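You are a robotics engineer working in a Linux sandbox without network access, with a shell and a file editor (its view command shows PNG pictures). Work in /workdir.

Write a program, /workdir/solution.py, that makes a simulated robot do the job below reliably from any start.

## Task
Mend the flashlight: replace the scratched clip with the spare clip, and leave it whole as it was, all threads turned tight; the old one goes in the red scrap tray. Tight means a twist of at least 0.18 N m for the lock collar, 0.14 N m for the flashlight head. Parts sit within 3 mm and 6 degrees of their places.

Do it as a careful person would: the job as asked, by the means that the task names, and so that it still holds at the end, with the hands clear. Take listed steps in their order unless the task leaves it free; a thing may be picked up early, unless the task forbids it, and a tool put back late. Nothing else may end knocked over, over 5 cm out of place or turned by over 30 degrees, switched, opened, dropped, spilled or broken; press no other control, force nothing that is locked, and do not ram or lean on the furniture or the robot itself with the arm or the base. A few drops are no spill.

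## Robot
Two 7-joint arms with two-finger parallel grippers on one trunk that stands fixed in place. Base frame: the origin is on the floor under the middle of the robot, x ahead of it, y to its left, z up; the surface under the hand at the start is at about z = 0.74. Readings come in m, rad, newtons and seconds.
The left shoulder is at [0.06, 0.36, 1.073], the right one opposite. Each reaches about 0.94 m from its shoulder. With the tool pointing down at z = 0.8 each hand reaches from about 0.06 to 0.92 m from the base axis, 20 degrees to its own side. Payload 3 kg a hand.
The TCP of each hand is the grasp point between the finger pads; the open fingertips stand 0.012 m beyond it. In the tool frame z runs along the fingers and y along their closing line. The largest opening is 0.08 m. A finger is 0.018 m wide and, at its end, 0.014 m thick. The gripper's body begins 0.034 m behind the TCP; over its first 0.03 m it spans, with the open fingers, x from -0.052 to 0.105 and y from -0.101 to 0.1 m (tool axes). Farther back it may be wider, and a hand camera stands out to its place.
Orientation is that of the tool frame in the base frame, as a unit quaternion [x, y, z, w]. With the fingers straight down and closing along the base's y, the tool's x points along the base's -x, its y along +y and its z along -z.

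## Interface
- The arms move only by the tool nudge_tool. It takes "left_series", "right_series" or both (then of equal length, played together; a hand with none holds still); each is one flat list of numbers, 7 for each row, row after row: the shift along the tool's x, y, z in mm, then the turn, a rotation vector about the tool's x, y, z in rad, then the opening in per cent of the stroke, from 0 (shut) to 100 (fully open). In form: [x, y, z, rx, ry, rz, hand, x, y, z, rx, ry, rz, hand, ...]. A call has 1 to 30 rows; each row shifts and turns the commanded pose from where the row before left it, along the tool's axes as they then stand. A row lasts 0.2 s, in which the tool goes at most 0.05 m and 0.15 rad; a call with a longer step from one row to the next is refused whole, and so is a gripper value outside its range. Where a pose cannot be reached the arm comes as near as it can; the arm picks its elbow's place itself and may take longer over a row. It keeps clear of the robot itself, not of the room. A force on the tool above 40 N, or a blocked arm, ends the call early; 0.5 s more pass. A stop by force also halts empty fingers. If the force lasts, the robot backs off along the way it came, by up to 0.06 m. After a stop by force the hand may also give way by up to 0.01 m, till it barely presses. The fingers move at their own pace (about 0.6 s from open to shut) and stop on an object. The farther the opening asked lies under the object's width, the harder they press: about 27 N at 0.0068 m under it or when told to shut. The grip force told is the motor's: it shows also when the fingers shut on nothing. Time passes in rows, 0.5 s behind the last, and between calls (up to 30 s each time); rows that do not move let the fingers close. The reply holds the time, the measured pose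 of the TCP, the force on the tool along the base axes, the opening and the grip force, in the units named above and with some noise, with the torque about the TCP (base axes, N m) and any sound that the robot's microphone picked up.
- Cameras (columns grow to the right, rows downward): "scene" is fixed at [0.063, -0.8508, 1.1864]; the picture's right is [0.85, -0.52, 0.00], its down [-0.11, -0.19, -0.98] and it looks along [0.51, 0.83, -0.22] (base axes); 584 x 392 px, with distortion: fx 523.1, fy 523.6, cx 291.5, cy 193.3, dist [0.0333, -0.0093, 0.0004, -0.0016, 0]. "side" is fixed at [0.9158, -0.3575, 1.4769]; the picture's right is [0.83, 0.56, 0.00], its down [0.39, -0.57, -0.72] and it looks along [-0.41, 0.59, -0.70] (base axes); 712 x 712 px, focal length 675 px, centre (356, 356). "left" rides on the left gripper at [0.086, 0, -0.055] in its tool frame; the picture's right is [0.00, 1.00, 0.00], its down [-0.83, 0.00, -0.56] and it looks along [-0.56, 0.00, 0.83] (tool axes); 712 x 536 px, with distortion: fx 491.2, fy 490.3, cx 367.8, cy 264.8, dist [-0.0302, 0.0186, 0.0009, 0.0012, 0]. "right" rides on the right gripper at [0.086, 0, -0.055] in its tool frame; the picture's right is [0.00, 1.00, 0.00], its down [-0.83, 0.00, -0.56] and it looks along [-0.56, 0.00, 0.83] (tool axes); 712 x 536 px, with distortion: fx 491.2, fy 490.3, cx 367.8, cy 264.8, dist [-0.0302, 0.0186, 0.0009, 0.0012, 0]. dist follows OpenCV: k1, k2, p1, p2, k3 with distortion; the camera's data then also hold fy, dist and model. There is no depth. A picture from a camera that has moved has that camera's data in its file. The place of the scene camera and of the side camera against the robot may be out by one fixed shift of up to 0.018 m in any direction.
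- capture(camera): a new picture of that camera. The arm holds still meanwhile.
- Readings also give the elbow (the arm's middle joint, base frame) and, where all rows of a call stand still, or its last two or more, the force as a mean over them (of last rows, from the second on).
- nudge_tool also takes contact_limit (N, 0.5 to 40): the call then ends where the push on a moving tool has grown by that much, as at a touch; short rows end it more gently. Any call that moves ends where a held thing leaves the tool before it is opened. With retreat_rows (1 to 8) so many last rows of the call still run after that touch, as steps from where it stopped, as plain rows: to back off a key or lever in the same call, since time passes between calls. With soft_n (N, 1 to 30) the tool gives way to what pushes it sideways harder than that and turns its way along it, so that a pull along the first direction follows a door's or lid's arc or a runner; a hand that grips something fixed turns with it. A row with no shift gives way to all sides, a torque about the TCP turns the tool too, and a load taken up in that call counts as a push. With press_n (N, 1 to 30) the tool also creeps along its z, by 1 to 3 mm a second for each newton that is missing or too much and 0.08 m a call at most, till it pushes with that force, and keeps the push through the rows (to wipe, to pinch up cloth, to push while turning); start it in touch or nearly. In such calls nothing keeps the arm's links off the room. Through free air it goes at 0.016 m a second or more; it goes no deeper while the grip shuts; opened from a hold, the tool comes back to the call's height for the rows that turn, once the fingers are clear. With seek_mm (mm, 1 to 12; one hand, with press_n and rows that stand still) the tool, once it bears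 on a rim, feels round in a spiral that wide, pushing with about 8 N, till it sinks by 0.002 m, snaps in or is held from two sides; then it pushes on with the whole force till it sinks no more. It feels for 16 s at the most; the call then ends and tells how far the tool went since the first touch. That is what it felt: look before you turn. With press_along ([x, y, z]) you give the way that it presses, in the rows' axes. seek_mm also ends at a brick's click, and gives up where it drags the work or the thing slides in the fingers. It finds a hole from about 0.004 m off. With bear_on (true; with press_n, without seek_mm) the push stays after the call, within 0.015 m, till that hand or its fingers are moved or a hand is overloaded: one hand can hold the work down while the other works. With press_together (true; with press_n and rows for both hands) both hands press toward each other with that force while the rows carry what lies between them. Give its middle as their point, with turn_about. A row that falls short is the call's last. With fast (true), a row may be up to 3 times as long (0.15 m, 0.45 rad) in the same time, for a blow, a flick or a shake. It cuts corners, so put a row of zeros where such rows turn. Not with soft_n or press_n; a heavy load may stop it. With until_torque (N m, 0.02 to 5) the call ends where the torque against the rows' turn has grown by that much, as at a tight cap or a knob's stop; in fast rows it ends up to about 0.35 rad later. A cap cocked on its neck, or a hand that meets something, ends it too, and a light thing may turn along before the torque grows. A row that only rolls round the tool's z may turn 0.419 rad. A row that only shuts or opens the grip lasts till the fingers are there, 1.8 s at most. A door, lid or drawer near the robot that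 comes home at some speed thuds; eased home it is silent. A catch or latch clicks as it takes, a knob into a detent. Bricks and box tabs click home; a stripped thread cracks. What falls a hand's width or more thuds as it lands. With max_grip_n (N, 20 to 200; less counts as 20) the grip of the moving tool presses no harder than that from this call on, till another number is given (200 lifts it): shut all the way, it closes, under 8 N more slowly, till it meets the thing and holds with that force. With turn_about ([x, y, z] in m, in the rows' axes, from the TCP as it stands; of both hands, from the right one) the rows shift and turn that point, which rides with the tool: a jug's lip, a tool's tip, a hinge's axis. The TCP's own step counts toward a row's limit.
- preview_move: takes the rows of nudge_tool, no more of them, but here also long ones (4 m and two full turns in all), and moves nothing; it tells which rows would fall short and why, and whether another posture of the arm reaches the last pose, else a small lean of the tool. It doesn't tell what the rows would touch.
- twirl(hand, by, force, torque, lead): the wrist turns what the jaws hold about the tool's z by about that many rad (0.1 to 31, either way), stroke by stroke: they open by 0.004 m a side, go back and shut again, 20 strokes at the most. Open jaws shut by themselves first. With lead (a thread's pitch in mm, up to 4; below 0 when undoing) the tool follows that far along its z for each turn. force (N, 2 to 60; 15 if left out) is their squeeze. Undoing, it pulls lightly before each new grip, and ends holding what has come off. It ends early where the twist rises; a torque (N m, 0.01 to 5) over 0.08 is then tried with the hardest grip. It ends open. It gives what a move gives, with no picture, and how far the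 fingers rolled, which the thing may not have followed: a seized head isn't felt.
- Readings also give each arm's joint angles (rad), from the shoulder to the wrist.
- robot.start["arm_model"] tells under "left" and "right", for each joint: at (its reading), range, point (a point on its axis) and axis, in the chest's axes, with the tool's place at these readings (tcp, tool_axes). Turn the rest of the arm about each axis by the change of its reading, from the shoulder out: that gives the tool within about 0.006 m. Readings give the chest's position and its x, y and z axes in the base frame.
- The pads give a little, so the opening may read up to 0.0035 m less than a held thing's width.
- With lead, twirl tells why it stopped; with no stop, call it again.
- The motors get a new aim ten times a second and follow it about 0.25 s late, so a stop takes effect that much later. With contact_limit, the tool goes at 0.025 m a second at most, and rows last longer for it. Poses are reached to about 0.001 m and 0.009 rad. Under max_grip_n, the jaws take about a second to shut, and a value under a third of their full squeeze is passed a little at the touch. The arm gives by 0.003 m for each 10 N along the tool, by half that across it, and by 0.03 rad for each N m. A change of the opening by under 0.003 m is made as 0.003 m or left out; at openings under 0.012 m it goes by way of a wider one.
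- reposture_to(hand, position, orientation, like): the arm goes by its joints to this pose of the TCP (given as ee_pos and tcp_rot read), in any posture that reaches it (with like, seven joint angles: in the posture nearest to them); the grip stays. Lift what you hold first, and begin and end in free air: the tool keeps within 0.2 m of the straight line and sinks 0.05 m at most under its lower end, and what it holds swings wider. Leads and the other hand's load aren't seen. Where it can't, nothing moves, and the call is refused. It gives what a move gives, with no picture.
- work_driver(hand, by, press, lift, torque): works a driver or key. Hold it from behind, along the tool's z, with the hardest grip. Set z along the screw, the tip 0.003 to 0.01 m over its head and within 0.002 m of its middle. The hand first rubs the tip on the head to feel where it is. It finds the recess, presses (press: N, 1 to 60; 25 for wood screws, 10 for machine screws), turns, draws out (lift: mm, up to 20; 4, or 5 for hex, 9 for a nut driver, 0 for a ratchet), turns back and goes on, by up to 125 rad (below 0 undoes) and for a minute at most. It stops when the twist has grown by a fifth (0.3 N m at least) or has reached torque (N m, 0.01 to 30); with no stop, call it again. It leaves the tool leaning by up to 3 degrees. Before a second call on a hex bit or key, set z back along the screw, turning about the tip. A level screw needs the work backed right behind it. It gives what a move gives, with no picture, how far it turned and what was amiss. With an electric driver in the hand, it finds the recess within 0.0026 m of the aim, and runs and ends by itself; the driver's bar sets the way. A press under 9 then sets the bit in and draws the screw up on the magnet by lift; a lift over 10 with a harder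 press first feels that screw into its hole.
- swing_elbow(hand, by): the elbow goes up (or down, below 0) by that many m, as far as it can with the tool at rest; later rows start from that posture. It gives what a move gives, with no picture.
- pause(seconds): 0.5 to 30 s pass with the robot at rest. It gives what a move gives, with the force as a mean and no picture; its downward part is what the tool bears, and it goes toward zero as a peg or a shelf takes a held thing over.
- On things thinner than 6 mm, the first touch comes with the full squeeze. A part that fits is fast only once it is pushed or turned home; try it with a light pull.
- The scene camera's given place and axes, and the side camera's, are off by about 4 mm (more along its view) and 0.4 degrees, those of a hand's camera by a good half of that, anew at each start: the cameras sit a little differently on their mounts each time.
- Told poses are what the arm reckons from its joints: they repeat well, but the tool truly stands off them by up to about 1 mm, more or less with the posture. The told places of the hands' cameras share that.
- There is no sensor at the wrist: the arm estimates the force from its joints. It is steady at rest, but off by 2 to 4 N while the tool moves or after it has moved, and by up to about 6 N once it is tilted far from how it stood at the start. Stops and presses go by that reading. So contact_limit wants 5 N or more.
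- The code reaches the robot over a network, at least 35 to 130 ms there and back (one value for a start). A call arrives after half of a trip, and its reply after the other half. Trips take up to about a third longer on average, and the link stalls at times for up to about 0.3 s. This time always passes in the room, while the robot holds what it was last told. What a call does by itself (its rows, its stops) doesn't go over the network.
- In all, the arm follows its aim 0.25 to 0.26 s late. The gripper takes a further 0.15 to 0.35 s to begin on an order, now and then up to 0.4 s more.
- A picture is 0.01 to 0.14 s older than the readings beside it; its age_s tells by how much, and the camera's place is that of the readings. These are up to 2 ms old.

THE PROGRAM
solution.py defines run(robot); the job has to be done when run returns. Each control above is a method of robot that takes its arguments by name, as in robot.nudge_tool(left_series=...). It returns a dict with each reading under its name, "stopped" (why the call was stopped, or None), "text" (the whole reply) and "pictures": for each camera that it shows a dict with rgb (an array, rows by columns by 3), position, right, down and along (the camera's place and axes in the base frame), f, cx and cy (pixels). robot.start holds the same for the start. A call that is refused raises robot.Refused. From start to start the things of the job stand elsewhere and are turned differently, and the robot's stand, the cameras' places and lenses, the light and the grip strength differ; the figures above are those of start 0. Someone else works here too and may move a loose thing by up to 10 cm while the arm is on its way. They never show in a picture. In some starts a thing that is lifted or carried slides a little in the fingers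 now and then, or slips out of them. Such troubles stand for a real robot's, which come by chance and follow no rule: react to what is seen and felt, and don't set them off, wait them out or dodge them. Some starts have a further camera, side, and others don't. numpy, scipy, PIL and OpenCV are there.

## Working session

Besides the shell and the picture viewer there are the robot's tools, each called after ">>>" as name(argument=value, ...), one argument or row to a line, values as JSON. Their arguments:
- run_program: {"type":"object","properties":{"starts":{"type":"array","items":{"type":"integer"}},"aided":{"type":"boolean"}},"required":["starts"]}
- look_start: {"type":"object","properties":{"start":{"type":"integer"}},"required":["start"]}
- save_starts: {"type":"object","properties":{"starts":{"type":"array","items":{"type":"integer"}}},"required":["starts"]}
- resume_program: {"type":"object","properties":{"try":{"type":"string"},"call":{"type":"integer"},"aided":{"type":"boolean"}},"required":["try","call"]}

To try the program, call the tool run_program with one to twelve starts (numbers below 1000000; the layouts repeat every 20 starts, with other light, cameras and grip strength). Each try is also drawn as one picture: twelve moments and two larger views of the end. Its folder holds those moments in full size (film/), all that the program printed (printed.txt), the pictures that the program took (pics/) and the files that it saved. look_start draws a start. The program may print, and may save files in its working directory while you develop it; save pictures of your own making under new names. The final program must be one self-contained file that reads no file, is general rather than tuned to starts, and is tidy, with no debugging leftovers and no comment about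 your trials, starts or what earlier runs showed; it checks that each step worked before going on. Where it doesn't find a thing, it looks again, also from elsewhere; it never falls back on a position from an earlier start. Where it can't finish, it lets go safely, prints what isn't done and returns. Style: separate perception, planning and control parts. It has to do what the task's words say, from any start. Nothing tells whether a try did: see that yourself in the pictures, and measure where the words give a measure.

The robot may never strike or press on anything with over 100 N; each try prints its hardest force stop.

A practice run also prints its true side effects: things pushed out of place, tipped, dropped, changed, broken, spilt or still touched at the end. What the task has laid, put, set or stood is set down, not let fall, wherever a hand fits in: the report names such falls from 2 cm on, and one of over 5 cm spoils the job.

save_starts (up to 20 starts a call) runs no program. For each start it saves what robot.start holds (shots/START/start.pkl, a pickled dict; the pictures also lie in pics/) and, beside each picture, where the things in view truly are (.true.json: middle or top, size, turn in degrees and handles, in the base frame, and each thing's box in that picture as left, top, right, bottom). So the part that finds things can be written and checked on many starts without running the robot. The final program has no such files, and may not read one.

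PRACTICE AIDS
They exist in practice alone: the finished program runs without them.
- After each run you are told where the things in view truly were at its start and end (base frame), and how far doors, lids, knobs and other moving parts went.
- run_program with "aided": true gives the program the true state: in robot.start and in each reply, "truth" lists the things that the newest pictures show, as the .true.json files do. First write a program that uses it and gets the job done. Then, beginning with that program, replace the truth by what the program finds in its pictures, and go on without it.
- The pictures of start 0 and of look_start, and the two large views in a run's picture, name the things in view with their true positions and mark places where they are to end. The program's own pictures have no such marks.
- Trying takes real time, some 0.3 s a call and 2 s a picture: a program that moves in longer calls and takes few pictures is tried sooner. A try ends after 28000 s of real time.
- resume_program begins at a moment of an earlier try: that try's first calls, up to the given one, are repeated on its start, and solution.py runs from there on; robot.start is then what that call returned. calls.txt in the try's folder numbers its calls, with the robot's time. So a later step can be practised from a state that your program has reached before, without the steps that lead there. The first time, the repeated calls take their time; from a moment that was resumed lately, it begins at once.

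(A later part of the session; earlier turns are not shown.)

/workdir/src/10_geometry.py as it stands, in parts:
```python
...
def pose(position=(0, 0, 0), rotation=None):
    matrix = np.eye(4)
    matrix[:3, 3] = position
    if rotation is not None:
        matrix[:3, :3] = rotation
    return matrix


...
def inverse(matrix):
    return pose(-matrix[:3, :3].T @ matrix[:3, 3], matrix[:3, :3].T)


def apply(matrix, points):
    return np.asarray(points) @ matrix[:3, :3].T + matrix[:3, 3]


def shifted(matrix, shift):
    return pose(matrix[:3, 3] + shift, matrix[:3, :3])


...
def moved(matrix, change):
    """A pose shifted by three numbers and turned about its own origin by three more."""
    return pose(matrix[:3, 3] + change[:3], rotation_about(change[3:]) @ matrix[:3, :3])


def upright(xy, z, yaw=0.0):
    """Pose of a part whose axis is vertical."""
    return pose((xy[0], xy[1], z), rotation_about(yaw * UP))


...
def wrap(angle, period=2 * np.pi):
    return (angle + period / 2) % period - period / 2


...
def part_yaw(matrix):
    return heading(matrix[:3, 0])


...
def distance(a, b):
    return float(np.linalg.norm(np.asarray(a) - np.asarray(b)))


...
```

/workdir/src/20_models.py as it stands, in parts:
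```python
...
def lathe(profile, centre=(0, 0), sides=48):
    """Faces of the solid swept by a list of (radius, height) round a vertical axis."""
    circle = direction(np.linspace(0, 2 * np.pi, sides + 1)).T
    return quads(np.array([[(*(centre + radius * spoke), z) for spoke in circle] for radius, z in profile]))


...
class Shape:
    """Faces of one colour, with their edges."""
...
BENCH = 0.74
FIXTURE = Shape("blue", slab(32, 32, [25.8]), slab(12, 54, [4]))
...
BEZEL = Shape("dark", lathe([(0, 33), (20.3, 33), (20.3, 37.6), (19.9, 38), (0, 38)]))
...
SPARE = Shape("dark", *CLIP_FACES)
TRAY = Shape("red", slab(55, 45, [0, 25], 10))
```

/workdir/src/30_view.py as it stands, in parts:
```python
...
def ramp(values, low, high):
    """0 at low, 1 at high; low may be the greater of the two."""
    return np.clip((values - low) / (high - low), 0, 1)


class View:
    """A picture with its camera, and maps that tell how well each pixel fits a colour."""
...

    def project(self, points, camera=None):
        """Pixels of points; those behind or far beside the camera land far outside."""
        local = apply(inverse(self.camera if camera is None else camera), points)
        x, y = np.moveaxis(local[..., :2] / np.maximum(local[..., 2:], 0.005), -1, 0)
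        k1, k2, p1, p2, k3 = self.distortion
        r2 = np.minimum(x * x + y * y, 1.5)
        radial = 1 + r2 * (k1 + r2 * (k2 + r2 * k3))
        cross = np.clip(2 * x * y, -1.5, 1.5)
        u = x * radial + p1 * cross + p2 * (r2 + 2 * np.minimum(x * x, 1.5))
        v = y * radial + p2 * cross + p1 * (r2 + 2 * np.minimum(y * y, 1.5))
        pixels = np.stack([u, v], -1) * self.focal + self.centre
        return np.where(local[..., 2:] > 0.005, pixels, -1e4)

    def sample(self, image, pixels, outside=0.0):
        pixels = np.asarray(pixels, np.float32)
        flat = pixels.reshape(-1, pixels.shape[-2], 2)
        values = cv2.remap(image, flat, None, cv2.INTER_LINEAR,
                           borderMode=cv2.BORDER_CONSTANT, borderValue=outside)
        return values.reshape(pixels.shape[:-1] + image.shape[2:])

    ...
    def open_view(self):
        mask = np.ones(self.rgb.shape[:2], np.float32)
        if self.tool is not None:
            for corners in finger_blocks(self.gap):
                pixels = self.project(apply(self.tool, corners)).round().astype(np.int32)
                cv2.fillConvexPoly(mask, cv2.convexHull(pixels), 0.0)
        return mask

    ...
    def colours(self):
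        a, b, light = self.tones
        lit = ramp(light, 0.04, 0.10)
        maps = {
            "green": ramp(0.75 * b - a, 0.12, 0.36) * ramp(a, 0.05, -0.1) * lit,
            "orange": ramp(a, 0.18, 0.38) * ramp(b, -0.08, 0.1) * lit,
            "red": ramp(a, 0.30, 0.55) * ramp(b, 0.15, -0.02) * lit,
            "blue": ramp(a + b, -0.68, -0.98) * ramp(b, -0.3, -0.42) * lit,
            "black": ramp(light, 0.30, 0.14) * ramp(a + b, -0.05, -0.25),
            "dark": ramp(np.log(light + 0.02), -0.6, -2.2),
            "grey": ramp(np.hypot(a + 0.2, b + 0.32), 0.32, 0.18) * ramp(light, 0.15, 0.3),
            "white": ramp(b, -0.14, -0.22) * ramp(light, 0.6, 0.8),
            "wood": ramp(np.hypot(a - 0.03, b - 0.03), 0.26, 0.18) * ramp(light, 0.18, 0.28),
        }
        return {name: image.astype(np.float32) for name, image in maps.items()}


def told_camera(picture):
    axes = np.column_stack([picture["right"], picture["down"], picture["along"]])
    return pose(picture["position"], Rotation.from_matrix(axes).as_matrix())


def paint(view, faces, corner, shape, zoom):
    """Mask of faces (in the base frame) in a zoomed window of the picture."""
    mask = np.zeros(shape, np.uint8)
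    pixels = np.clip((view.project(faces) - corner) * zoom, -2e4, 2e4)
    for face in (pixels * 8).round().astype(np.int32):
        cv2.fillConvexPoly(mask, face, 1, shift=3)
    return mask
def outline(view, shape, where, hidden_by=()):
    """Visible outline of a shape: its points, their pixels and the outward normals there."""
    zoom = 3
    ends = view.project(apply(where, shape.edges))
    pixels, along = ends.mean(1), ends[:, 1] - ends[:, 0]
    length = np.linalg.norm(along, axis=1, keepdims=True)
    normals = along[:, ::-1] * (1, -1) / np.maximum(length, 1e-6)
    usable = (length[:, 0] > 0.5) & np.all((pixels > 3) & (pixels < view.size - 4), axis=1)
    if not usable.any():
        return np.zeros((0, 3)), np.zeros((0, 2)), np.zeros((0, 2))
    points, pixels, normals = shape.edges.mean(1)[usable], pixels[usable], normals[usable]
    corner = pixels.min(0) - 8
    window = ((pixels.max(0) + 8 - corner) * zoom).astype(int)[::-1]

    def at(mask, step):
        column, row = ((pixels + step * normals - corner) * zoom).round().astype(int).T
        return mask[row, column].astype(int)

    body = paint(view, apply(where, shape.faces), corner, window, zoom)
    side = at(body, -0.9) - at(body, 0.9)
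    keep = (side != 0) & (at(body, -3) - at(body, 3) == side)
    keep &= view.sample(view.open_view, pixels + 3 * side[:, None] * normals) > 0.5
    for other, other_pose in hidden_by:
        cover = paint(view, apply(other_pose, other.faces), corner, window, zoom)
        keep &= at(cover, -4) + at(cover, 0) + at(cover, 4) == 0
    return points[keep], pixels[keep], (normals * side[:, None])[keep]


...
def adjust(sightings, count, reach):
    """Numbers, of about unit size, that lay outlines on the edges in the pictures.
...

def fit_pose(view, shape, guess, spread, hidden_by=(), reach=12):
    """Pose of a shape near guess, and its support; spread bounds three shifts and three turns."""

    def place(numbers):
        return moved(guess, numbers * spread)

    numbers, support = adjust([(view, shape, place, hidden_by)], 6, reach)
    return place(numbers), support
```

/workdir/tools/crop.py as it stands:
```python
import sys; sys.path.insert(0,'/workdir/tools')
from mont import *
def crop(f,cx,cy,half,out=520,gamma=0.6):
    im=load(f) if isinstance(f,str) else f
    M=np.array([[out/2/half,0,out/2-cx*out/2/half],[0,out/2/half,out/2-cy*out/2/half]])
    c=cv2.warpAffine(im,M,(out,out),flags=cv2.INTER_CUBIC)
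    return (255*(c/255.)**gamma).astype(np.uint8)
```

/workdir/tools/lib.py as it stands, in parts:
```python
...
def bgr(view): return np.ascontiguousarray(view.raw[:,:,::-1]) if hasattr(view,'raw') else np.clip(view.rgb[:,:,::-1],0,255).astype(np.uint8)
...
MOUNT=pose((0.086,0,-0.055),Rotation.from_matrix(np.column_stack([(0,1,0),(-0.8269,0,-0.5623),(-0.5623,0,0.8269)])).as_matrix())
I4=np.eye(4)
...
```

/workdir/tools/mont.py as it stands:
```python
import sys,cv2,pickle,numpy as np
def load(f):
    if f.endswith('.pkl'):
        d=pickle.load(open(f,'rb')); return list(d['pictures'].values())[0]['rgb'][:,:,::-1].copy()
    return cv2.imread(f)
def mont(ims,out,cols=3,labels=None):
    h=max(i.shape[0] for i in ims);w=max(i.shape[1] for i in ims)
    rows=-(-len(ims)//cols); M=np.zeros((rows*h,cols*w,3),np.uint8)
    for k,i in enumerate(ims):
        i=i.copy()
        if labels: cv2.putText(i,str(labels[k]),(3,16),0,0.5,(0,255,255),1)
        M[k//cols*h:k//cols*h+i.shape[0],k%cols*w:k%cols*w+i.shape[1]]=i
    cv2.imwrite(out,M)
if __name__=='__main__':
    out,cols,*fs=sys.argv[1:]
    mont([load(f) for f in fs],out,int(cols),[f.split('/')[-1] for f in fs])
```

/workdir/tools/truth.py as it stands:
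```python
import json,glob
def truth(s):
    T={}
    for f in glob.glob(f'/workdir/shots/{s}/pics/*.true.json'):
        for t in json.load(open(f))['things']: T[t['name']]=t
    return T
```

>>> run_program(
  starts=[0,1,2,3,4,5,6,7,8,9],
  aided=true,
)

```text
start 0: the program ran to its end; ended at 24 s after 15 calls; force stops 0; side effects: none; picture: runs/012_start0/film.png
truly, at the start (base frame, m): flashlight barrel middle [0.705, 0.17, 0.809], turned -90.0 degrees; spare clip middle [0.731, 0.042, 0.79], turned -112.0 degrees; grip ring middle [0.705, 0.17, 0.853], turned -90.0 degrees; lanyard ring middle [0.705, 0.165, 0.86], turned -90.0 degrees; lamp module middle [0.705, 0.17, 0.879], turned -90.0 degrees; lock collar middle [0.705, 0.17, 0.871], turned -90.0 degrees; flashlight head middle [0.705, 0.17, 0.887], turned -90.0 degrees; scratched clip middle [0.703, 0.17, 0.819], turned -90.0 degrees; red scrap tray top [0.61, 0.02, 0.744], turned -90.0 degrees; scrap tray middle [0.61, 0.02, 0.752], turned -90.0 degrees; clip peg middle [0.733, 0.041, 0.781], turned -112.0 degrees; plinth middle [0.83, -0.225, 0.754], turned -97.0 degrees
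truly, at the end (base frame, m): flashlight barrel middle [0.705, 0.17, 0.809], turned -90.0 degrees; spare clip middle [0.731, 0.042, 0.79], turned -112.0 degrees; grip ring middle [0.705, 0.17, 0.853], turned -90.0 degrees; lanyard ring middle [0.705, 0.165, 0.86], turned -90.0 degrees; lamp module middle [0.705, 0.17, 0.879], turned -90.0 degrees; lock collar middle [0.705, 0.17, 0.871], turned -90.0 degrees; flashlight head middle [0.705, 0.17, 0.887], turned -90.0 degrees; scratched clip middle [0.703, 0.17, 0.819], turned -90.0 degrees; red scrap tray top [0.61, 0.02, 0.744], turned -90.0 degrees; clip peg middle [0.733, 0.041, 0.781], turned -112.0 degrees; leaflet middle [0.911, 0.063, 0.873], turned -91.0 degrees; scrap tray middle [0.61, 0.02, 0.752], turned -90.0 degrees

start 1: the program ran to its end; ended at 23 s after 15 calls; force stops 0; side effects: none; picture: runs/012_start1/film.png
truly, at the start (base frame, m): flashlight barrel middle [0.755, 0.07, 0.809], turned -90.0 degrees; spare clip middle [0.774, -0.141, 0.79], turned -107.0 degrees; grip ring middle [0.755, 0.07, 0.853], turned -90.0 degrees; lanyard ring middle [0.755, 0.065, 0.86], turned -90.0 degrees; lamp module middle [0.755, 0.07, 0.879], turned -90.0 degrees; lock collar middle [0.755, 0.07, 0.871], turned -90.0 degrees; flashlight head middle [0.755, 0.07, 0.887], turned -90.0 degrees; scratched clip middle [0.753, 0.07, 0.819], turned -90.0 degrees; red scrap tray top [0.682, -0.031, 0.744], turned 169.0 degrees; clip peg middle [0.776, -0.141, 0.781], turned -107.0 degrees; scrap tray middle [0.682, -0.031, 0.752], turned 169.0 degrees; short ruler middle [0.857, -0.485, 0.826], turned -90.0 degrees; plinth middle [0.88, -0.325, 0.754], turned -97.0 degrees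; plinth middle [0.865, -0.395, 0.754], turned -86.0 degrees
truly, at the end (base frame, m): flashlight barrel middle [0.755, 0.07, 0.809], turned -90.0 degrees; spare clip middle [0.774, -0.141, 0.79], turned -107.0 degrees; grip ring middle [0.755, 0.07, 0.853], turned -90.0 degrees; lanyard ring middle [0.755, 0.065, 0.86], turned -90.0 degrees; lamp module middle [0.755, 0.07, 0.879], turned -90.0 degrees; lock collar middle [0.755, 0.07, 0.871], turned -90.0 degrees; flashlight head middle [0.755, 0.07, 0.887], turned -90.0 degrees; scratched clip middle [0.753, 0.07, 0.819], turned -90.0 degrees; red scrap tray top [0.682, -0.031, 0.744], turned 169.0 degrees; scrap tray middle [0.682, -0.031, 0.752], turned 169.0 degrees; leaflet middle [0.984, -0.014, 0.873], turned -97.0 degrees; clip peg middle [0.776, -0.141, 0.781], turned -107.0 degrees

start 2: the program ran to its end; ended at 24 s after 15 calls; force stops 0; side effects: none; picture: runs/012_start2/film.png
truly, at the start (base frame, m): flashlight barrel middle [0.755, 0.17, 0.809], turned -90.0 degrees; spare clip middle [0.803, 0.076, 0.79], turned -104.0 degrees; grip ring middle [0.755, 0.17, 0.853], turned -90.0 degrees; lanyard ring middle [0.755, 0.165, 0.86], turned -90.0 degrees; lamp module middle [0.755, 0.17, 0.879], turned -90.0 degrees; lock collar middle [0.755, 0.17, 0.871], turned -90.0 degrees; flashlight head middle [0.755, 0.17, 0.887], turned -90.0 degrees; scratched clip middle [0.753, 0.17, 0.819], turned -90.0 degrees; red scrap tray top [0.66, 0.02, 0.744], turned -90.0 degrees; scrap tray middle [0.66, 0.02, 0.752], turned -90.0 degrees
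truly, at the end (base frame, m): flashlight barrel middle [0.755, 0.17, 0.809], turned -90.0 degrees; spare clip middle [0.803, 0.076, 0.79], turned -104.0 degrees; grip ring middle [0.755, 0.17, 0.853], turned -90.0 degrees; lanyard ring middle [0.755, 0.165, 0.86], turned -90.0 degrees; lamp module middle [0.755, 0.17, 0.879], turned -90.0 degrees; lock collar middle [0.755, 0.17, 0.871], turned -90.0 degrees; flashlight head middle [0.755, 0.17, 0.887], turned -90.0 degrees; scratched clip middle [0.753, 0.17, 0.819], turned -90.0 degrees; red scrap tray top [0.66, 0.02, 0.744], turned -90.0 degrees; clip peg middle [0.805, 0.075, 0.781], turned -104.0 degrees; scrap tray middle [0.66, 0.02, 0.752], turned -90.0 degrees; leaflet middle [1.043, 0.168, 0.873], turned -109.0 degrees

start 3: the program ran to its end; ended at 24 s after 15 calls; force stops 0; side effects: none; picture: runs/012_start3/film.png
truly, at the start (base frame, m): flashlight barrel middle [0.755, 0.07, 0.809], turned -90.0 degrees; spare clip middle [0.773, -0.165, 0.79], turned -66.0 degrees; grip ring middle [0.755, 0.07, 0.853], turned -90.0 degrees; lanyard ring middle [0.755, 0.065, 0.86], turned -90.0 degrees; lamp module middle [0.755, 0.07, 0.879], turned -90.0 degrees; lock collar middle [0.755, 0.07, 0.871], turned -90.0 degrees; flashlight head middle [0.755, 0.07, 0.887], turned -90.0 degrees; scratched clip middle [0.753, 0.07, 0.819], turned -90.0 degrees; red scrap tray top [0.66, -0.08, 0.744], turned -90.0 degrees; scrap tray middle [0.66, -0.08, 0.752], turned -90.0 degrees; clip peg middle [0.775, -0.165, 0.781], turned -66.0 degrees
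truly, at the end (base frame, m): flashlight barrel middle [0.755, 0.07, 0.809], turned -90.0 degrees; spare clip middle [0.773, -0.165, 0.79], turned -66.0 degrees; grip ring middle [0.755, 0.07, 0.853], turned -90.0 degrees; lanyard ring middle [0.755, 0.065, 0.86], turned -90.0 degrees; lamp module middle [0.755, 0.07, 0.879], turned -90.0 degrees; lock collar middle [0.755, 0.07, 0.871], turned -90.0 degrees; flashlight head middle [0.755, 0.07, 0.887], turned -90.0 degrees; scratched clip middle [0.753, 0.07, 0.819], turned -90.0 degrees; red scrap tray top [0.66, -0.08, 0.744], turned -90.0 degrees; scrap tray middle [0.66, -0.08, 0.752], turned -90.0 degrees; leaflet middle [0.98, -0.057, 0.873], turned -94.0 degrees; clip peg middle [0.775, -0.165, 0.781], turned -66.0 degrees

start 4: the program ran to its end; ended at 28 s after 16 calls; force stops 0; side effects: none; picture: runs/012_start4/film.png
truly, at the start (base frame, m): flashlight barrel middle [0.755, -0.03, 0.809], turned -90.0 degrees; spare clip middle [0.819, -0.199, 0.79], turned -83.0 degrees; grip ring middle [0.755, -0.03, 0.853], turned -90.0 degrees; lanyard ring middle [0.755, -0.035, 0.86], turned -90.0 degrees; lamp module middle [0.755, -0.03, 0.879], turned -90.0 degrees; lock collar middle [0.755, -0.03, 0.871], turned -90.0 degrees; flashlight head middle [0.755, -0.03, 0.887], turned -90.0 degrees; scratched clip middle [0.753, -0.03, 0.819], turned -90.0 degrees; red scrap tray top [0.655, -0.017, 0.744], turned -20.0 degrees
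truly, at the end (base frame, m): flashlight barrel middle [0.755, -0.03, 0.809], turned -90.0 degrees; spare clip middle [0.819, -0.199, 0.79], turned -83.0 degrees; grip ring middle [0.755, -0.03, 0.853], turned -90.0 degrees; lanyard ring middle [0.755, -0.035, 0.86], turned -90.0 degrees; lamp module middle [0.755, -0.03, 0.879], turned -90.0 degrees; lock collar middle [0.755, -0.03, 0.871], turned -90.0 degrees; flashlight head middle [0.755, -0.03, 0.887], turned -90.0 degrees; scratched clip middle [0.753, -0.03, 0.819], turned -90.0 degrees; red scrap tray top [0.655, -0.017, 0.744], turned -20.0 degrees; scrap tray middle [0.655, -0.017, 0.752], turned -20.0 degrees; clip peg middle [0.82, -0.199, 0.781], turned -83.0 degrees; leaflet middle [1.008, -0.039, 0.873], turned -85.0 degrees

start 5: the program ran to its end; ended at 23 s after 15 calls; force stops 0; side effects: none; picture: runs/012_start5/film.png
truly, at the start (base frame, m): flashlight barrel middle [0.755, 0.02, 0.809], turned -90.0 degrees; spare clip middle [0.805, -0.084, 0.79], turned -65.0 degrees; grip ring middle [0.755, 0.02, 0.853], turned -90.0 degrees; lanyard ring middle [0.755, 0.015, 0.86], turned -90.0 degrees; lamp module middle [0.755, 0.02, 0.879], turned -90.0 degrees; lock collar middle [0.755, 0.02, 0.871], turned -90.0 degrees; flashlight head middle [0.755, 0.02, 0.887], turned -90.0 degrees; scratched clip middle [0.753, 0.02, 0.819], turned -90.0 degrees; red scrap tray top [0.677, -0.073, 0.744], turned 78.0 degrees; scrap tray middle [0.677, -0.073, 0.752], turned 78.0 degrees
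truly, at the end (base frame, m): flashlight barrel middle [0.755, 0.02, 0.809], turned -90.0 degrees; spare clip middle [0.805, -0.084, 0.79], turned -65.0 degrees; grip ring middle [0.755, 0.02, 0.853], turned -90.0 degrees; lanyard ring middle [0.755, 0.015, 0.86], turned -90.0 degrees; lamp module middle [0.755, 0.02, 0.879], turned -90.0 degrees; lock collar middle [0.755, 0.02, 0.871], turned -90.0 degrees; flashlight head middle [0.755, 0.02, 0.887], turned -90.0 degrees; scratched clip middle [0.753, 0.02, 0.819], turned -90.0 degrees; red scrap tray top [0.677, -0.073, 0.744], turned 78.0 degrees; clip peg middle [0.807, -0.083, 0.781], turned -65.0 degrees; scrap tray middle [0.677, -0.073, 0.752], turned 78.0 degrees; leaflet middle [1.076, -0.049, 0.873], turned -86.0 degrees

start 6: the program ran to its end; ended at 24 s after 15 calls; force stops 0; side effects: none; picture: runs/012_start6/film.png
truly, at the start (base frame, m): flashlight barrel middle [0.605, 0.02, 0.809], turned -90.0 degrees; spare clip middle [0.548, -0.113, 0.79], turned -67.0 degrees; grip ring middle [0.605, 0.02, 0.853], turned -90.0 degrees; lanyard ring middle [0.605, 0.015, 0.86], turned -90.0 degrees; lamp module middle [0.605, 0.02, 0.879], turned -90.0 degrees; lock collar middle [0.605, 0.02, 0.871], turned -90.0 degrees; flashlight head middle [0.605, 0.02, 0.887], turned -90.0 degrees; scratched clip middle [0.603, 0.02, 0.819], turned -90.0 degrees; red scrap tray top [0.691, -0.005, 0.744], turned 100.0 degrees; clip peg middle [0.55, -0.112, 0.781], turned -67.0 degrees; scrap tray middle [0.691, -0.005, 0.752], turned 100.0 degrees
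truly, at the end (base frame, m): flashlight barrel middle [0.605, 0.02, 0.809], turned -90.0 degrees; spare clip middle [0.548, -0.113, 0.79], turned -67.0 degrees; grip ring middle [0.605, 0.02, 0.853], turned -90.0 degrees; lanyard ring middle [0.605, 0.015, 0.86], turned -90.0 degrees; lamp module middle [0.605, 0.02, 0.879], turned -90.0 degrees; lock collar middle [0.605, 0.02, 0.871], turned -90.0 degrees; flashlight head middle [0.605, 0.02, 0.887], turned -90.0 degrees; scratched clip middle [0.603, 0.02, 0.819], turned -90.0 degrees; red scrap tray top [0.691, -0.005, 0.744], turned 100.0 degrees; scrap tray middle [0.691, -0.005, 0.752], turned 100.0 degrees; clip peg middle [0.55, -0.112, 0.781], turned -67.0 degrees; leaflet middle [0.862, -0.027, 0.873], turned -89.0 degrees; short ruler middle [0.707, -0.535, 0.826], turned -90.0 degrees

start 7: the program ran to its end; ended at 24 s after 15 calls; force stops 0; side effects: none; picture: runs/012_start7/film.png
truly, at the start (base frame, m): flashlight barrel middle [0.755, 0.12, 0.809], turned -90.0 degrees; spare clip middle [0.798, -0.049, 0.79], turned -82.0 degrees; grip ring middle [0.755, 0.12, 0.853], turned -90.0 degrees; lanyard ring middle [0.755, 0.115, 0.86], turned -90.0 degrees; lamp module middle [0.755, 0.12, 0.879], turned -90.0 degrees; lock collar middle [0.755, 0.12, 0.871], turned -90.0 degrees; flashlight head middle [0.755, 0.12, 0.887], turned -90.0 degrees; scratched clip middle [0.753, 0.12, 0.819], turned -90.0 degrees; red scrap tray top [0.66, -0.03, 0.744], turned -90.0 degrees; scrap tray middle [0.66, -0.03, 0.752], turned -90.0 degrees; clip peg middle [0.8, -0.049, 0.781], turned -82.0 degrees
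truly, at the end (base frame, m): flashlight barrel middle [0.755, 0.12, 0.809], turned -90.0 degrees; spare clip middle [0.798, -0.049, 0.79], turned -82.0 degrees; grip ring middle [0.755, 0.12, 0.853], turned -90.0 degrees; lanyard ring middle [0.755, 0.115, 0.86], turned -90.0 degrees; lamp module middle [0.755, 0.12, 0.879], turned -90.0 degrees; lock collar middle [0.755, 0.12, 0.871], turned -90.0 degrees; flashlight head middle [0.755, 0.12, 0.887], turned -90.0 degrees; scratched clip middle [0.753, 0.12, 0.819], turned -90.0 degrees; red scrap tray top [0.66, -0.03, 0.744], turned -90.0 degrees; clip peg middle [0.8, -0.049, 0.781], turned -82.0 degrees; scrap tray middle [0.66, -0.03, 0.752], turned -90.0 degrees; leaflet middle [1.054, 0.054, 0.873], turned -90.0 degrees

start 8: the program ran to its end; ended at 23 s after 15 calls; force stops 0; side effects: none; picture: runs/012_start8/film.png
truly, at the start (base frame, m): flashlight barrel middle [0.755, 0.02, 0.809], turned -90.0 degrees; spare clip middle [0.796, -0.178, 0.79], turned -120.0 degrees; grip ring middle [0.755, 0.02, 0.853], turned -90.0 degrees; lanyard ring middle [0.755, 0.015, 0.86], turned -90.0 degrees; lamp module middle [0.755, 0.02, 0.879], turned -90.0 degrees; lock collar middle [0.755, 0.02, 0.871], turned -90.0 degrees; flashlight head middle [0.755, 0.02, 0.887], turned -90.0 degrees; scratched clip middle [0.753, 0.02, 0.819], turned -90.0 degrees; red scrap tray top [0.66, -0.13, 0.744], turned -90.0 degrees; scrap tray middle [0.66, -0.13, 0.752], turned -90.0 degrees; clip peg middle [0.798, -0.179, 0.781], turned -120.0 degrees
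truly, at the end (base frame, m): flashlight barrel middle [0.755, 0.02, 0.809], turned -90.0 degrees; spare clip middle [0.796, -0.178, 0.79], turned -120.0 degrees; grip ring middle [0.755, 0.02, 0.853], turned -90.0 degrees; lanyard ring middle [0.755, 0.015, 0.86], turned -90.0 degrees; lamp module middle [0.755, 0.02, 0.879], turned -90.0 degrees; lock collar middle [0.755, 0.02, 0.871], turned -90.0 degrees; flashlight head middle [0.755, 0.02, 0.887], turned -90.0 degrees; scratched clip middle [0.753, 0.02, 0.819], turned -90.0 degrees; red scrap tray top [0.66, -0.13, 0.744], turned -90.0 degrees; scrap tray middle [0.66, -0.13, 0.752], turned -90.0 degrees; clip peg middle [0.798, -0.179, 0.781], turned -120.0 degrees; leaflet middle [1.067, -0.007, 0.873], turned -70.0 degrees

start 9: the program ran to its end; ended at 24 s after 15 calls; force stops 0; side effects: none; picture: runs/012_start9/film.png
truly, at the start (base frame, m): flashlight barrel middle [0.755, 0.17, 0.809], turned -90.0 degrees; spare clip middle [0.836, 0.057, 0.79], turned -127.0 degrees; grip ring middle [0.755, 0.17, 0.853], turned -90.0 degrees; lanyard ring middle [0.755, 0.165, 0.86], turned -90.0 degrees; lamp module middle [0.755, 0.17, 0.879], turned -90.0 degrees; lock collar middle [0.755, 0.17, 0.871], turned -90.0 degrees; flashlight head middle [0.755, 0.17, 0.887], turned -90.0 degrees; scratched clip middle [0.753, 0.17, 0.819], turned -90.0 degrees; red scrap tray top [0.66, 0.02, 0.744], turned -90.0 degrees
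truly, at the end (base frame, m): flashlight barrel middle [0.755, 0.17, 0.809], turned -90.0 degrees; spare clip middle [0.836, 0.057, 0.79], turned -127.0 degrees; grip ring middle [0.755, 0.17, 0.853], turned -90.0 degrees; lanyard ring middle [0.755, 0.165, 0.86], turned -90.0 degrees; lamp module middle [0.755, 0.17, 0.879], turned -90.0 degrees; lock collar middle [0.755, 0.17, 0.871], turned -90.0 degrees; flashlight head middle [0.755, 0.17, 0.887], turned -90.0 degrees; scratched clip middle [0.753, 0.17, 0.819], turned -90.0 degrees; red scrap tray top [0.66, 0.02, 0.744], turned -90.0 degrees; clip peg middle [0.838, 0.056, 0.781], turned -127.0 degrees; scrap tray middle [0.66, 0.02, 0.752], turned -90.0 degrees; leaflet middle [1.014, 0.054, 0.873], turned -85.0 degrees
```

```bash
cd /workdir; cat >> tools/lib.py <<'E'
def D(s,run='012'): return pickle.load(open(f'/workdir/runs/{run}_start{s}/data.pkl','rb'))
def W(d,fix=I4):
    side=d['side']; p=d['pictures'][side]
    tool=pose(d[side+'_ee_pos'],told_camera(p)[:3,:3]@MOUNT[:3,:3].T)
    v=View(p,tool@MOUNT@fix,tool,d[side+'_finger_gap']); v.raw=p['rgb']; v.d=d; return v
E
python3 - <<'E'
exec(open('/workdir/tools/lib.py').read())
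mont([cv2.resize(bgr(W(D(s)['over'])),None,fx=.72,fy=.72,interpolation=cv2.INTER_AREA) for s in range(1,10)],'view/a.png',3,list(range(1,10)))
for s in range(10):
    d=D(s); print(s,[((np.array(d[k]['pictures'][d[k]['side']]['position'])-W(d[k]).camera[:3,3])*1000).round(1).tolist() for k in ['over','cal0','cal1','cal2','cal3','front']])
print(d['truth']['leaflet'])
E
```

```text
0 [[0.8, -0.2, -0.8], [0.9, -0.2, -0.6], [0.6, -0.6, -0.6], [0.6, -0.9, -1.0], [0.1, -0.7, -0.9], [0.9, -0.5, -1.0]]
1 [[-0.2, 1.0, -0.7], [-0.4, 1.1, -0.6], [-0.3, 1.1, -0.5], [-0.3, 0.4, -0.9], [-0.7, 0.4, -0.7], [-0.1, 0.6, -0.9]]
2 [[-0.3, 0.6, -0.9], [-0.2, 0.9, -0.4], [0.1, 0.1, -0.5], [-0.5, 0.3, -0.9], [-0.9, 0.3, -0.5], [-0.1, 0.8, -0.6]]
3 [[-0.1, -1.1, -0.9], [0.2, -0.9, -0.9], [-0.1, -1.3, -1.0], [-0.3, -1.5, -0.8], [-0.6, -0.8, -0.8], [0.0, -1.0, -1.0]]
4 [[1.6, -0.2, -0.5], [1.8, -0.3, -0.1], [1.5, 0.0, -0.0], [1.1, -0.0, 0.1], [1.0, -0.2, 0.2], [1.5, 0.3, -0.2]]
5 [[0.3, -0.9, -0.7], [0.4, -0.7, -0.7], [0.0, -1.4, -0.7], [-0.3, -1.5, -1.2], [-0.3, -1.1, -0.8], [0.2, -1.0, -0.6]]
6 [[0.8, 0.0, -0.7], [1.0, 0.5, -0.8], [1.0, 0.1, -0.9], [0.7, -0.3, -0.7], [0.3, 0.2, -0.9], [1.2, 0.5, -1.0]]
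7 [[-0.4, -0.4, -1.1], [-0.5, 0.2, -0.7], [-0.6, -0.6, -0.9], [-0.7, -0.5, -0.9], [-1.0, -0.4, -0.9], [-0.4, -0.2, -0.4]]
8 [[0.9, 0.7, -0.6], [0.7, 0.7, -0.6], [0.8, 0.7, -0.8], [0.7, 0.1, -0.6], [0.1, 0.3, -0.7], [0.8, 0.7, -0.4]]
9 [[-0.7, 0.4, -0.8], [-0.4, 0.7, -0.6], [-0.5, 0.2, -1.0], [-0.5, 0.1, -0.7], [-1.0, 0.3, -0.8], [-0.2, 0.5, -0.9]]
{'name': 'leaflet', 'centre': [1.014, 0.054, 0.873], 'size': [0.42, 0.193, 0.265], 'yaw': -85.0, 'tilt': 0, 'foot_top_z': [0.74, 1.005]}
```

View /workdir/view/a.png

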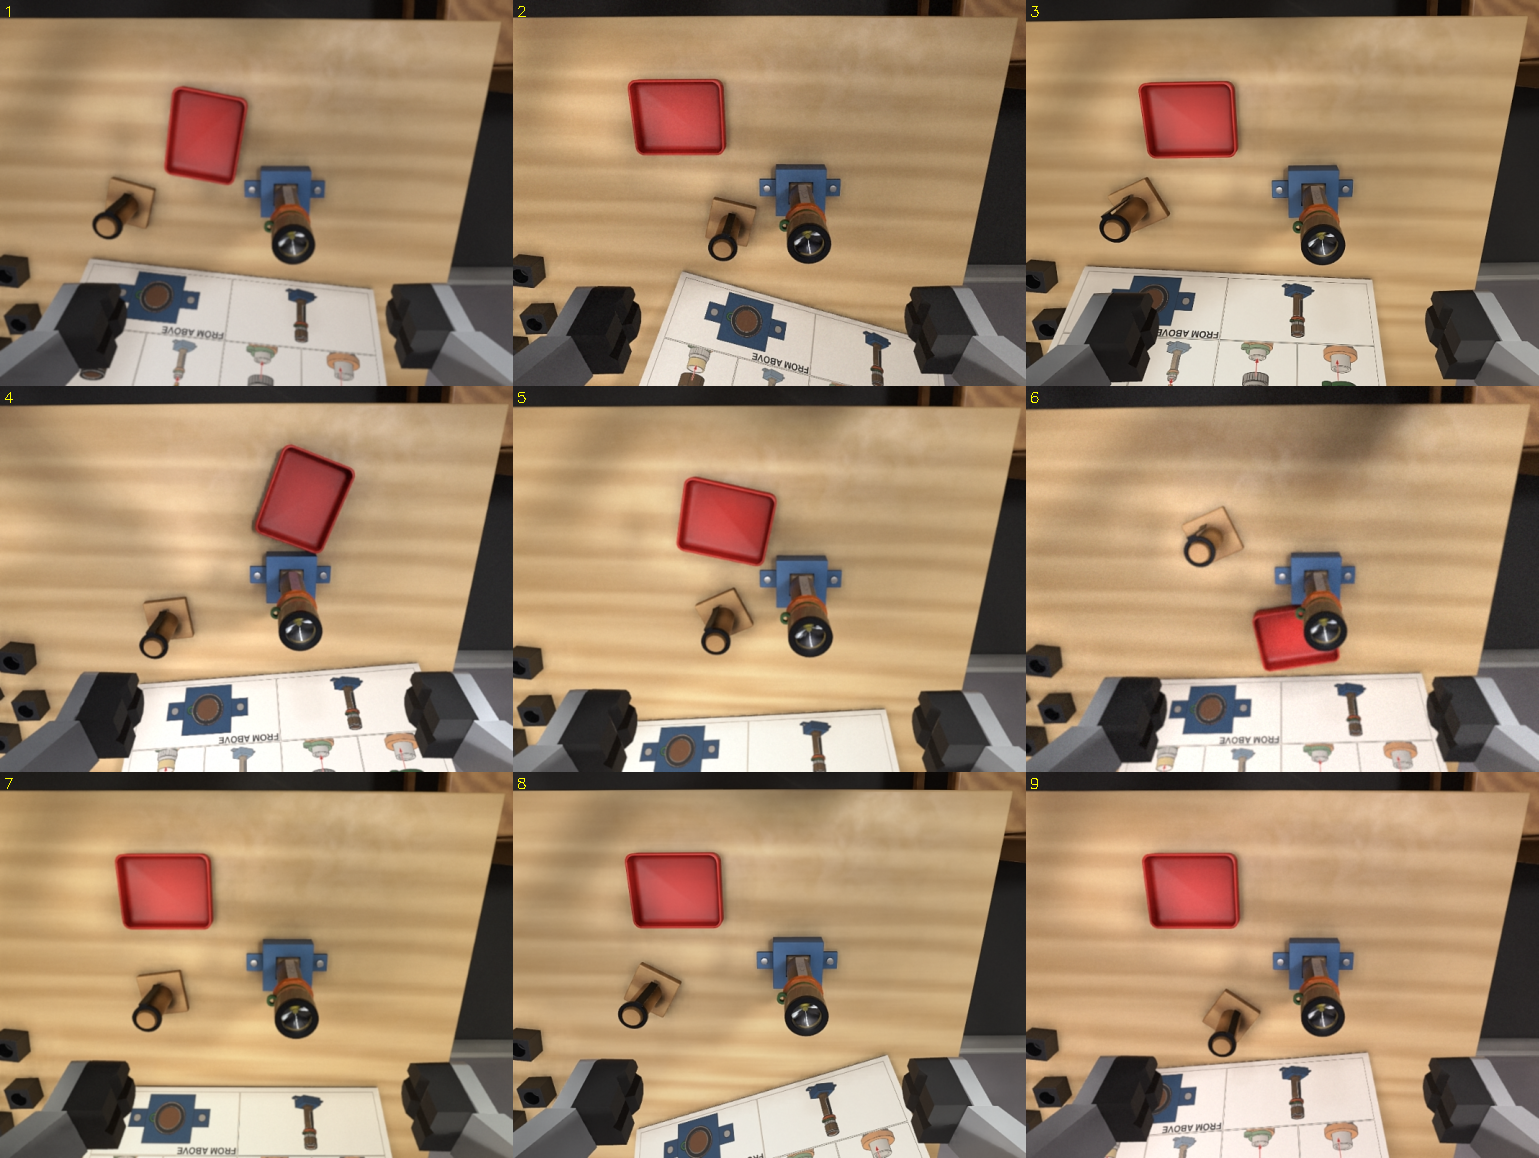

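```bash
cd /workdir; python3 - <<'E'
s=open('src/30_view.py').read()
s=s.replace('''    def sample(self, image''','''    def on_plane(self, pixel, height):
        """The point at a given height that a pixel shows."""
        ray = self.camera[:3, :3] @ (*(np.subtract(pixel, self.centre) / self.focal), 1.0)
        return self.camera[:3, 3] + ray * (height - self.camera[2, 3]) / min(ray[2], -0.05)

    def sample(self, image''')
s=s.replace('''        return {name: image.astype(np.float32) for name, image in maps.items()}
''','''        return {name: image.astype(np.float32) for name, image in maps.items()}

    @cached_property
    def paper(self):
        """Mask of large white sheets, with whatever is printed on them."""
        white = ((self.colours["white"] > 0.5) & (self.open_view > 0.5)).astype(np.uint8)
        white = cv2.morphologyEx(white, cv2.MORPH_OPEN, np.ones((7, 7)))
        white = cv2.morphologyEx(white, cv2.MORPH_CLOSE, np.ones((11, 11)))
        mask = np.zeros(white.shape, np.float32)
        for contour in cv2.findContours(white, cv2.RETR_EXTERNAL, cv2.CHAIN_APPROX_SIMPLE)[0]:
            if cv2.contourArea(contour) > 4000:
                cv2.fillConvexPoly(mask, cv2.convexHull(contour), 1.0)
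        return mask
''')
s=s.replace("def project(self, points, camera=None):","def project(self, points):").replace("inverse(self.camera if camera is None else camera)","inverse(self.camera)")
s=s.replace('''def fit_pose(view, shape, guess, spread, hidden_by=(), reach=12):
    """Pose of a shape near guess, and its support; spread bounds three shifts and three turns."""

    def place(numbers):
        return moved(guess, numbers * spread)

    numbers, support = adjust([(view, shape, place, hidden_by)], 6, reach)
    return place(numbers), support
''','''def fit_pose(view, shape, guess, spread, hidden_by=(), reach=12, frame=np.eye(4)):
    """Pose of a shape near guess, and its support; spread bounds three shifts and three turns."""

    def place(numbers):
        return frame @ moved(guess, numbers * spread)

    numbers, support = adjust([(view, shape, place, hidden_by)], 6, reach)
    return moved(guess, numbers * spread), support
''')
s=s.replace("shape.edges.mean(1)[usable]","shape.points[usable]")
s=s.replace('''            "black": ramp(light, 0.30, 0.14) * ramp(a + b, -0.05, -0.25),\n''','')
open('src/30_view.py','w').write(s)
s=open('src/20_models.py').read()
s+='''
FLASHLIGHT = Shape(None, lathe([(0, 26), (20, 26), (20, 108), (22, 109), (22, 161), (0, 161)], sides=16),
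                   lathe([(0, 117), (7, 117), (7, 123), (0, 123)], (0, -21.4), 8))
PEG_TOP = Shape(None, lathe([(0, 4), (12, 4), (12, 7), (0, 7)], sides=16))
'''
open('src/20_models.py','w').write(s)
E
cat > src/40_things.py <<'E'
# ======================================================================================
# Perception: finding the things
# ======================================================================================

ON_A_PLANE = np.array([0.005, 0.005, 0.0, 0.0, 0.0, 0.1])


def turned(rest, count, span=2 * np.pi):
    """A resting pose turned to evenly spaced headings."""
    return [upright((0, 0), 0, yaw) @ rest for yaw in np.arange(count) * span / count]


def silhouette(view, shape, where, margin):
    """Mask of a shape in a window round it, and the window's corner."""
    faces = apply(where, shape.faces)
    pixels = view.project(faces).reshape(-1, 2)
    corner = np.floor(pixels.min(0)).astype(int) - margin
    window = np.minimum(np.ceil(pixels.max(0)).astype(int) + margin - corner, view.size)
    return paint(view, faces, corner, window[::-1], 1), corner


def cut_out(image, corner, shape):
    shift = np.float32([[1, 0, -corner[0]], [0, 1, -corner[1]]])
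    return cv2.warpAffine(image, shift, shape[::-1], flags=cv2.INTER_NEAREST)


def match(view, evidence, shape, where, search):
    """Slide a shape over the picture by up to search metres: its best pose and score (up to 1)."""
    middle = apply(where, shape.points.mean(0))
    scale = view.focal[0] / distance(middle, view.camera[:3, 3])
    rim, search = int(0.003 * scale) + 2, int(search * scale) + 2
    body, corner = silhouette(view, shape, where, rim)
    if body.sum() < 20:
        return where, 0.0
    halo = cv2.dilate(body, np.ones((2 * rim + 1,) * 2)) - body
    template = (body / body.sum() - halo / max(halo.sum(), 1)).astype(np.float32)
    window = cut_out(evidence, corner - search, tuple(np.add(body.shape, 2 * search)))
    _, score, _, best = cv2.minMaxLoc(cv2.matchTemplate(window, template, cv2.TM_CCORR))
    pixel = view.project(middle)
    shift = view.on_plane(pixel + best - search, middle[2]) - view.on_plane(pixel, middle[2])
    return shifted(where, shift), score


def candidates(view, shape, rests, hidden_by=()):
    """For each patch of a shape's colour, the resting pose that explains it best; the best first."""
    visible = view.open_view.copy()
    for other, other_pose in hidden_by:
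        visible *= 1 - paint(view, apply(other_pose, other.faces), 0, visible.shape, 1)
    colour = view.colours[shape.colour]
    evidence = (colour - 0.5) * visible
    _, _, stats, centres = cv2.connectedComponentsWithStats((evidence > 0).astype(np.uint8))
    size = np.ptp(shape.points, axis=0).max()
    found = []
    for area, centre in zip(stats[1:, cv2.CC_STAT_AREA], centres[1:]):
        if area < 40:
            continue
        middles = [apply(rest, shape.points.mean(0)) for rest in rests]
        guesses = [shifted(rest, view.on_plane(centre, middle[2]) - middle)
                   for rest, middle in zip(rests, middles)]
        if not 0.15 < area / max(silhouette(view, shape, guesses[0], 1)[0].sum(), 1) < 5:
            continue
        where, score = max((match(view, evidence, shape, guess, size / 3) for guess in guesses),
                           key=lambda result: result[1])
        foot = view.project([(*where[:2, 3], BENCH)])
        if score > 0.25 and view.sample(view.paper, foot)[0] < 0.5:
            found.append((where, score))
    return sorted(found, key=lambda result: -result[1])


def find(view, shape, rests, hidden_by=(), least=0.6):
    """Pose of a thing that lies in one of the given resting poses anywhere in view, or None."""
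    for guess, _ in candidates(view, shape, rests, hidden_by)[:3]:
        where, support = fit_pose(view, shape, guess, ON_A_PLANE, hidden_by, reach=6)
        if support > least:
            return where
    return None
E
cat > tools/t4.py <<'E'
exec(open('/workdir/tools/lib.py').read())
import time
for s in range(10):
  d=D(s); T={**truth(s),**d['truth']}
  for k in ['over']:
    v=W(d[k]); t0=time.time(); f=np.array(T['flashlight head']['centre'][:2]); F=upright(f,BENCH)
    out=[]
    for name,shape,rests,hid in [('flashlight head',FIXTURE,turned(upright((0,0),BENCH),12,np.pi),()),('flashlight head',BEZEL,[upright((0,0),.863)],()),('clip peg',SPARE,turned(upright((0,0),.816),24),[(FLASHLIGHT,F)]),('scrap tray',TRAY,turned(upright((0,0),BENCH),18,np.pi),[(FLASHLIGHT,F)])]:
        r=[]
        for g,sc in candidates(v,shape,rests,hid)[:3]:
            w,su=fit_pose(v,shape,g,ON_A_PLANE,[(FLASHLIGHT,upright(g[:2,3],BENCH))] if shape is FIXTURE else hid,reach=6)
            r.append('%.2f/%.2f %s %d'%(sc,su,((w[:2,3]-T[name]['centre'][:2])*1000).round().astype(int),round(np.degrees(wrap(part_yaw(w)-np.radians(T[name]['yaw']+90),np.pi if shape is not SPARE else 2*np.pi)))))
        out.append('; '.join(r))
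    print(s,' || '.join(out),'%.1fs'%(time.time()-t0))
E
python3 tools/t4.py
```

```text
0 0.56/1.00 [-2  1] 0 || 0.41/1.00 [-1  0] 0 || 0.38/0.79 [ 0 -1] -2; 0.30/0.09 [-227  256] -24 ||  0.5s
1 0.53/0.86 [-2 -3] 0 || 0.32/0.77 [-3 -3] -1 || 0.37/0.72 [-1 -4] -4; 0.28/0.09 [-219  337] -29; 0.25/0.16 [ 131 -135] 167 ||  0.5s
2 0.56/1.00 [-1 -2] 0 || 0.44/1.00 [-1 -2] 1 || 0.46/0.86 [ 1 -2] 0; 0.30/0.11 [-248  220] -30 ||  0.4s
3 0.56/1.00 [ 0 -2] 0 || 0.38/1.00 [ 0 -1] 1 || 0.41/0.84 [ 1 -2] 6; 0.29/0.09 [-219  359] -70 ||  0.4s
4 0.55/0.96 [-1  3] 0 || 0.32/0.89 [-2  3] -1 || 0.39/0.76 [1 3] -4; 0.25/0.15 [  20 -165] 113 || 0.96/1.00 [-1  2] 90 0.5s
5 0.55/0.98 [ 4 -1] 0 || 0.35/1.00 [ 5 -1] 0 || 0.36/0.78 [ 7 -4] -8; 0.28/0.09 [-252  228] -85 || 0.92/1.00 [ 3 -2] 89 0.4s
6 0.53/0.93 [-1  2] 0 || 0.29/0.81 [-1  2] -1 || 0.30/0.12 [-144  259] -69 || 0.62/0.70 [-3  4] 90 0.4s
7 0.56/0.98 [1 1] 0 || 0.41/1.00 [1 1] 0 || 0.36/0.76 [ 2 -1] -6; 0.27/0.07 [-242  299] -54 ||  0.4s
8 0.56/1.00 [-2 -4] 0 || 0.35/0.97 [-2 -3] 1 || 0.47/0.90 [-1 -3] 1; 0.29/0.10 [-241  321] -16 ||  0.4s
9 0.54/0.95 [-2  0] 0 || 0.36/0.88 [-3 -1] 0 || 0.41/0.84 [-1 -1] -1; 0.29/0.09 [-281  242] -9 ||  0.5s
```

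```bash
cd /workdir; python3 - <<'E'
exec(open('/workdir/tools/lib.py').read())
ims=[]
for s in [1,5,6,7]:
    d=D(s); T={**truth(s),**d['truth']}; v=W(d['over']); a,b,l=v.tones
    c=v.project(np.r_[T['clip peg']['centre'][:2],.8]); ims.append(crop(bgr(v),*c,50,300))
    w=upright(T['clip peg']['centre'],.816,np.radians(T['clip peg']['yaw']+90))
    p=v.project(np.array(T['scrap tray']['centre'])).astype(int); print(s,'tray',[round(float(x[p[1],p[0]-20]),2) for x in (a,b,l,v.colours['red'],v.paper)])
    ims.append(crop(cv2.applyColorMap((l.clip(0,1)*255).astype(np.uint8),cv2.COLORMAP_JET),*c,50,300,1))
mont(ims,'view/a.png',4)
E
```

```text
1 tray [0.83, -0.25, 0.73, 1.0, 1.0]
5 tray [0.78, -0.23, 0.73, 1.0, 0.0]
6 tray [0.99, -0.2, 0.7, 1.0, 0.0]
7 tray [0.63, -0.26, 0.83, 1.0, 1.0]
```

View /workdir/view/a.png

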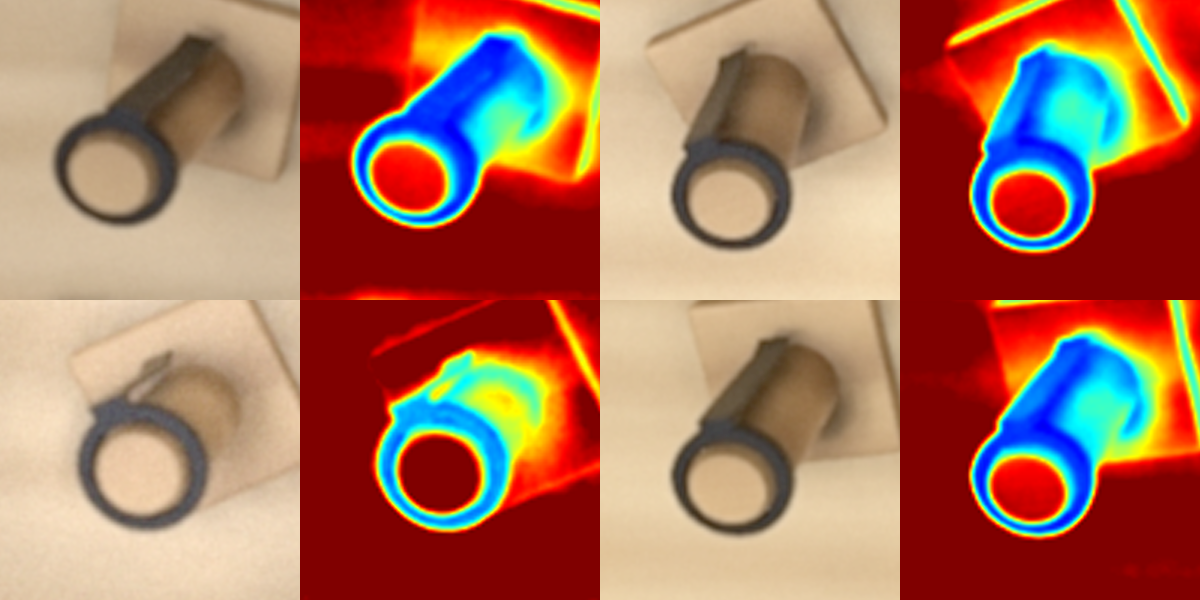

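```bash
cd /workdir; python3 - <<'E'
exec(open('/workdir/tools/lib.py').read())
for s in range(10):
    d=D(s); T={**truth(s),**d['truth']}; v=W(d['over']); a,b,l=v.tones; f=np.array(T['flashlight head']['centre'][:2])
    g=np.array([(f[0]+x,f[1]+y,.74) for x in np.arange(-.2,.08,.004) for y in np.arange(.06,.21,.004)]+[(f[0]+x,f[1]+y,.74) for x in np.arange(-.2,-.17,.004) for y in np.arange(-.25,.21,.004)])
    px=v.project(g); A,B,L=[v.sample(x.astype(np.float32),px) for x in (a,b,l)]
    m=(l[470:,200:520]>.75)&(b[470:,200:520]<-.1)
    q=lambda x,p=(0.5,99.5): np.percentile(x,p).round(2).tolist()
    print(s,'wood a',q(A),'b',q(B),'l',q(L),'| card a',q(a[470:,200:520][m],(10,90)),'b',q(b[470:,200:520][m],(10,90)),'l',q(l[470:,200:520][m],(10,90)))
E
```

```text
0 wood a [-0.05, 0.02] b [-0.08, 0.05] l [0.87, 1.15] | card a [-0.17, -0.14] b [-0.26, -0.24] l [1.12, 1.49]
1 wood a [-0.04, 0.03] b [-0.09, 0.04] l [0.84, 1.16] | card a [-0.16, -0.14] b [-0.26, -0.24] l [1.07, 1.51]
2 wood a [-0.04, 0.03] b [-0.09, 0.05] l [0.84, 1.11] | card a [-0.16, -0.14] b [-0.27, -0.24] l [1.17, 1.56]
3 wood a [-0.04, 0.03] b [-0.09, 0.04] l [0.82, 1.15] | card a [-0.18, -0.14] b [-0.27, -0.24] l [1.05, 1.53]
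4 wood a [-0.04, 1.3] b [-0.22, 0.04] l [0.22, 1.13] | card a [-0.17, -0.14] b [-0.26, -0.24] l [1.13, 1.54]
5 wood a [-0.04, 0.03] b [-0.09, 0.04] l [0.73, 1.09] | card a [-0.18, -0.15] b [-0.27, -0.24] l [1.42, 1.54]
6 wood a [-0.04, 0.03] b [-0.07, 0.04] l [0.53, 1.14] | card a [-0.19, -0.14] b [-0.26, -0.24] l [1.14, 1.54]
7 wood a [-0.05, 0.03] b [-0.09, 0.05] l [0.83, 1.12] | card a [-0.17, -0.14] b [-0.27, -0.24] l [1.19, 1.46]
8 wood a [-0.05, 0.03] b [-0.08, 0.04] l [0.78, 1.14] | card a [-0.16, -0.14] b [-0.26, -0.24] l [1.22, 1.49]
9 wood a [-0.05, 0.03] b [-0.08, 0.04] l [0.88, 1.16] | card a [-0.17, -0.14] b [-0.25, -0.24] l [1.1, 1.51]
```

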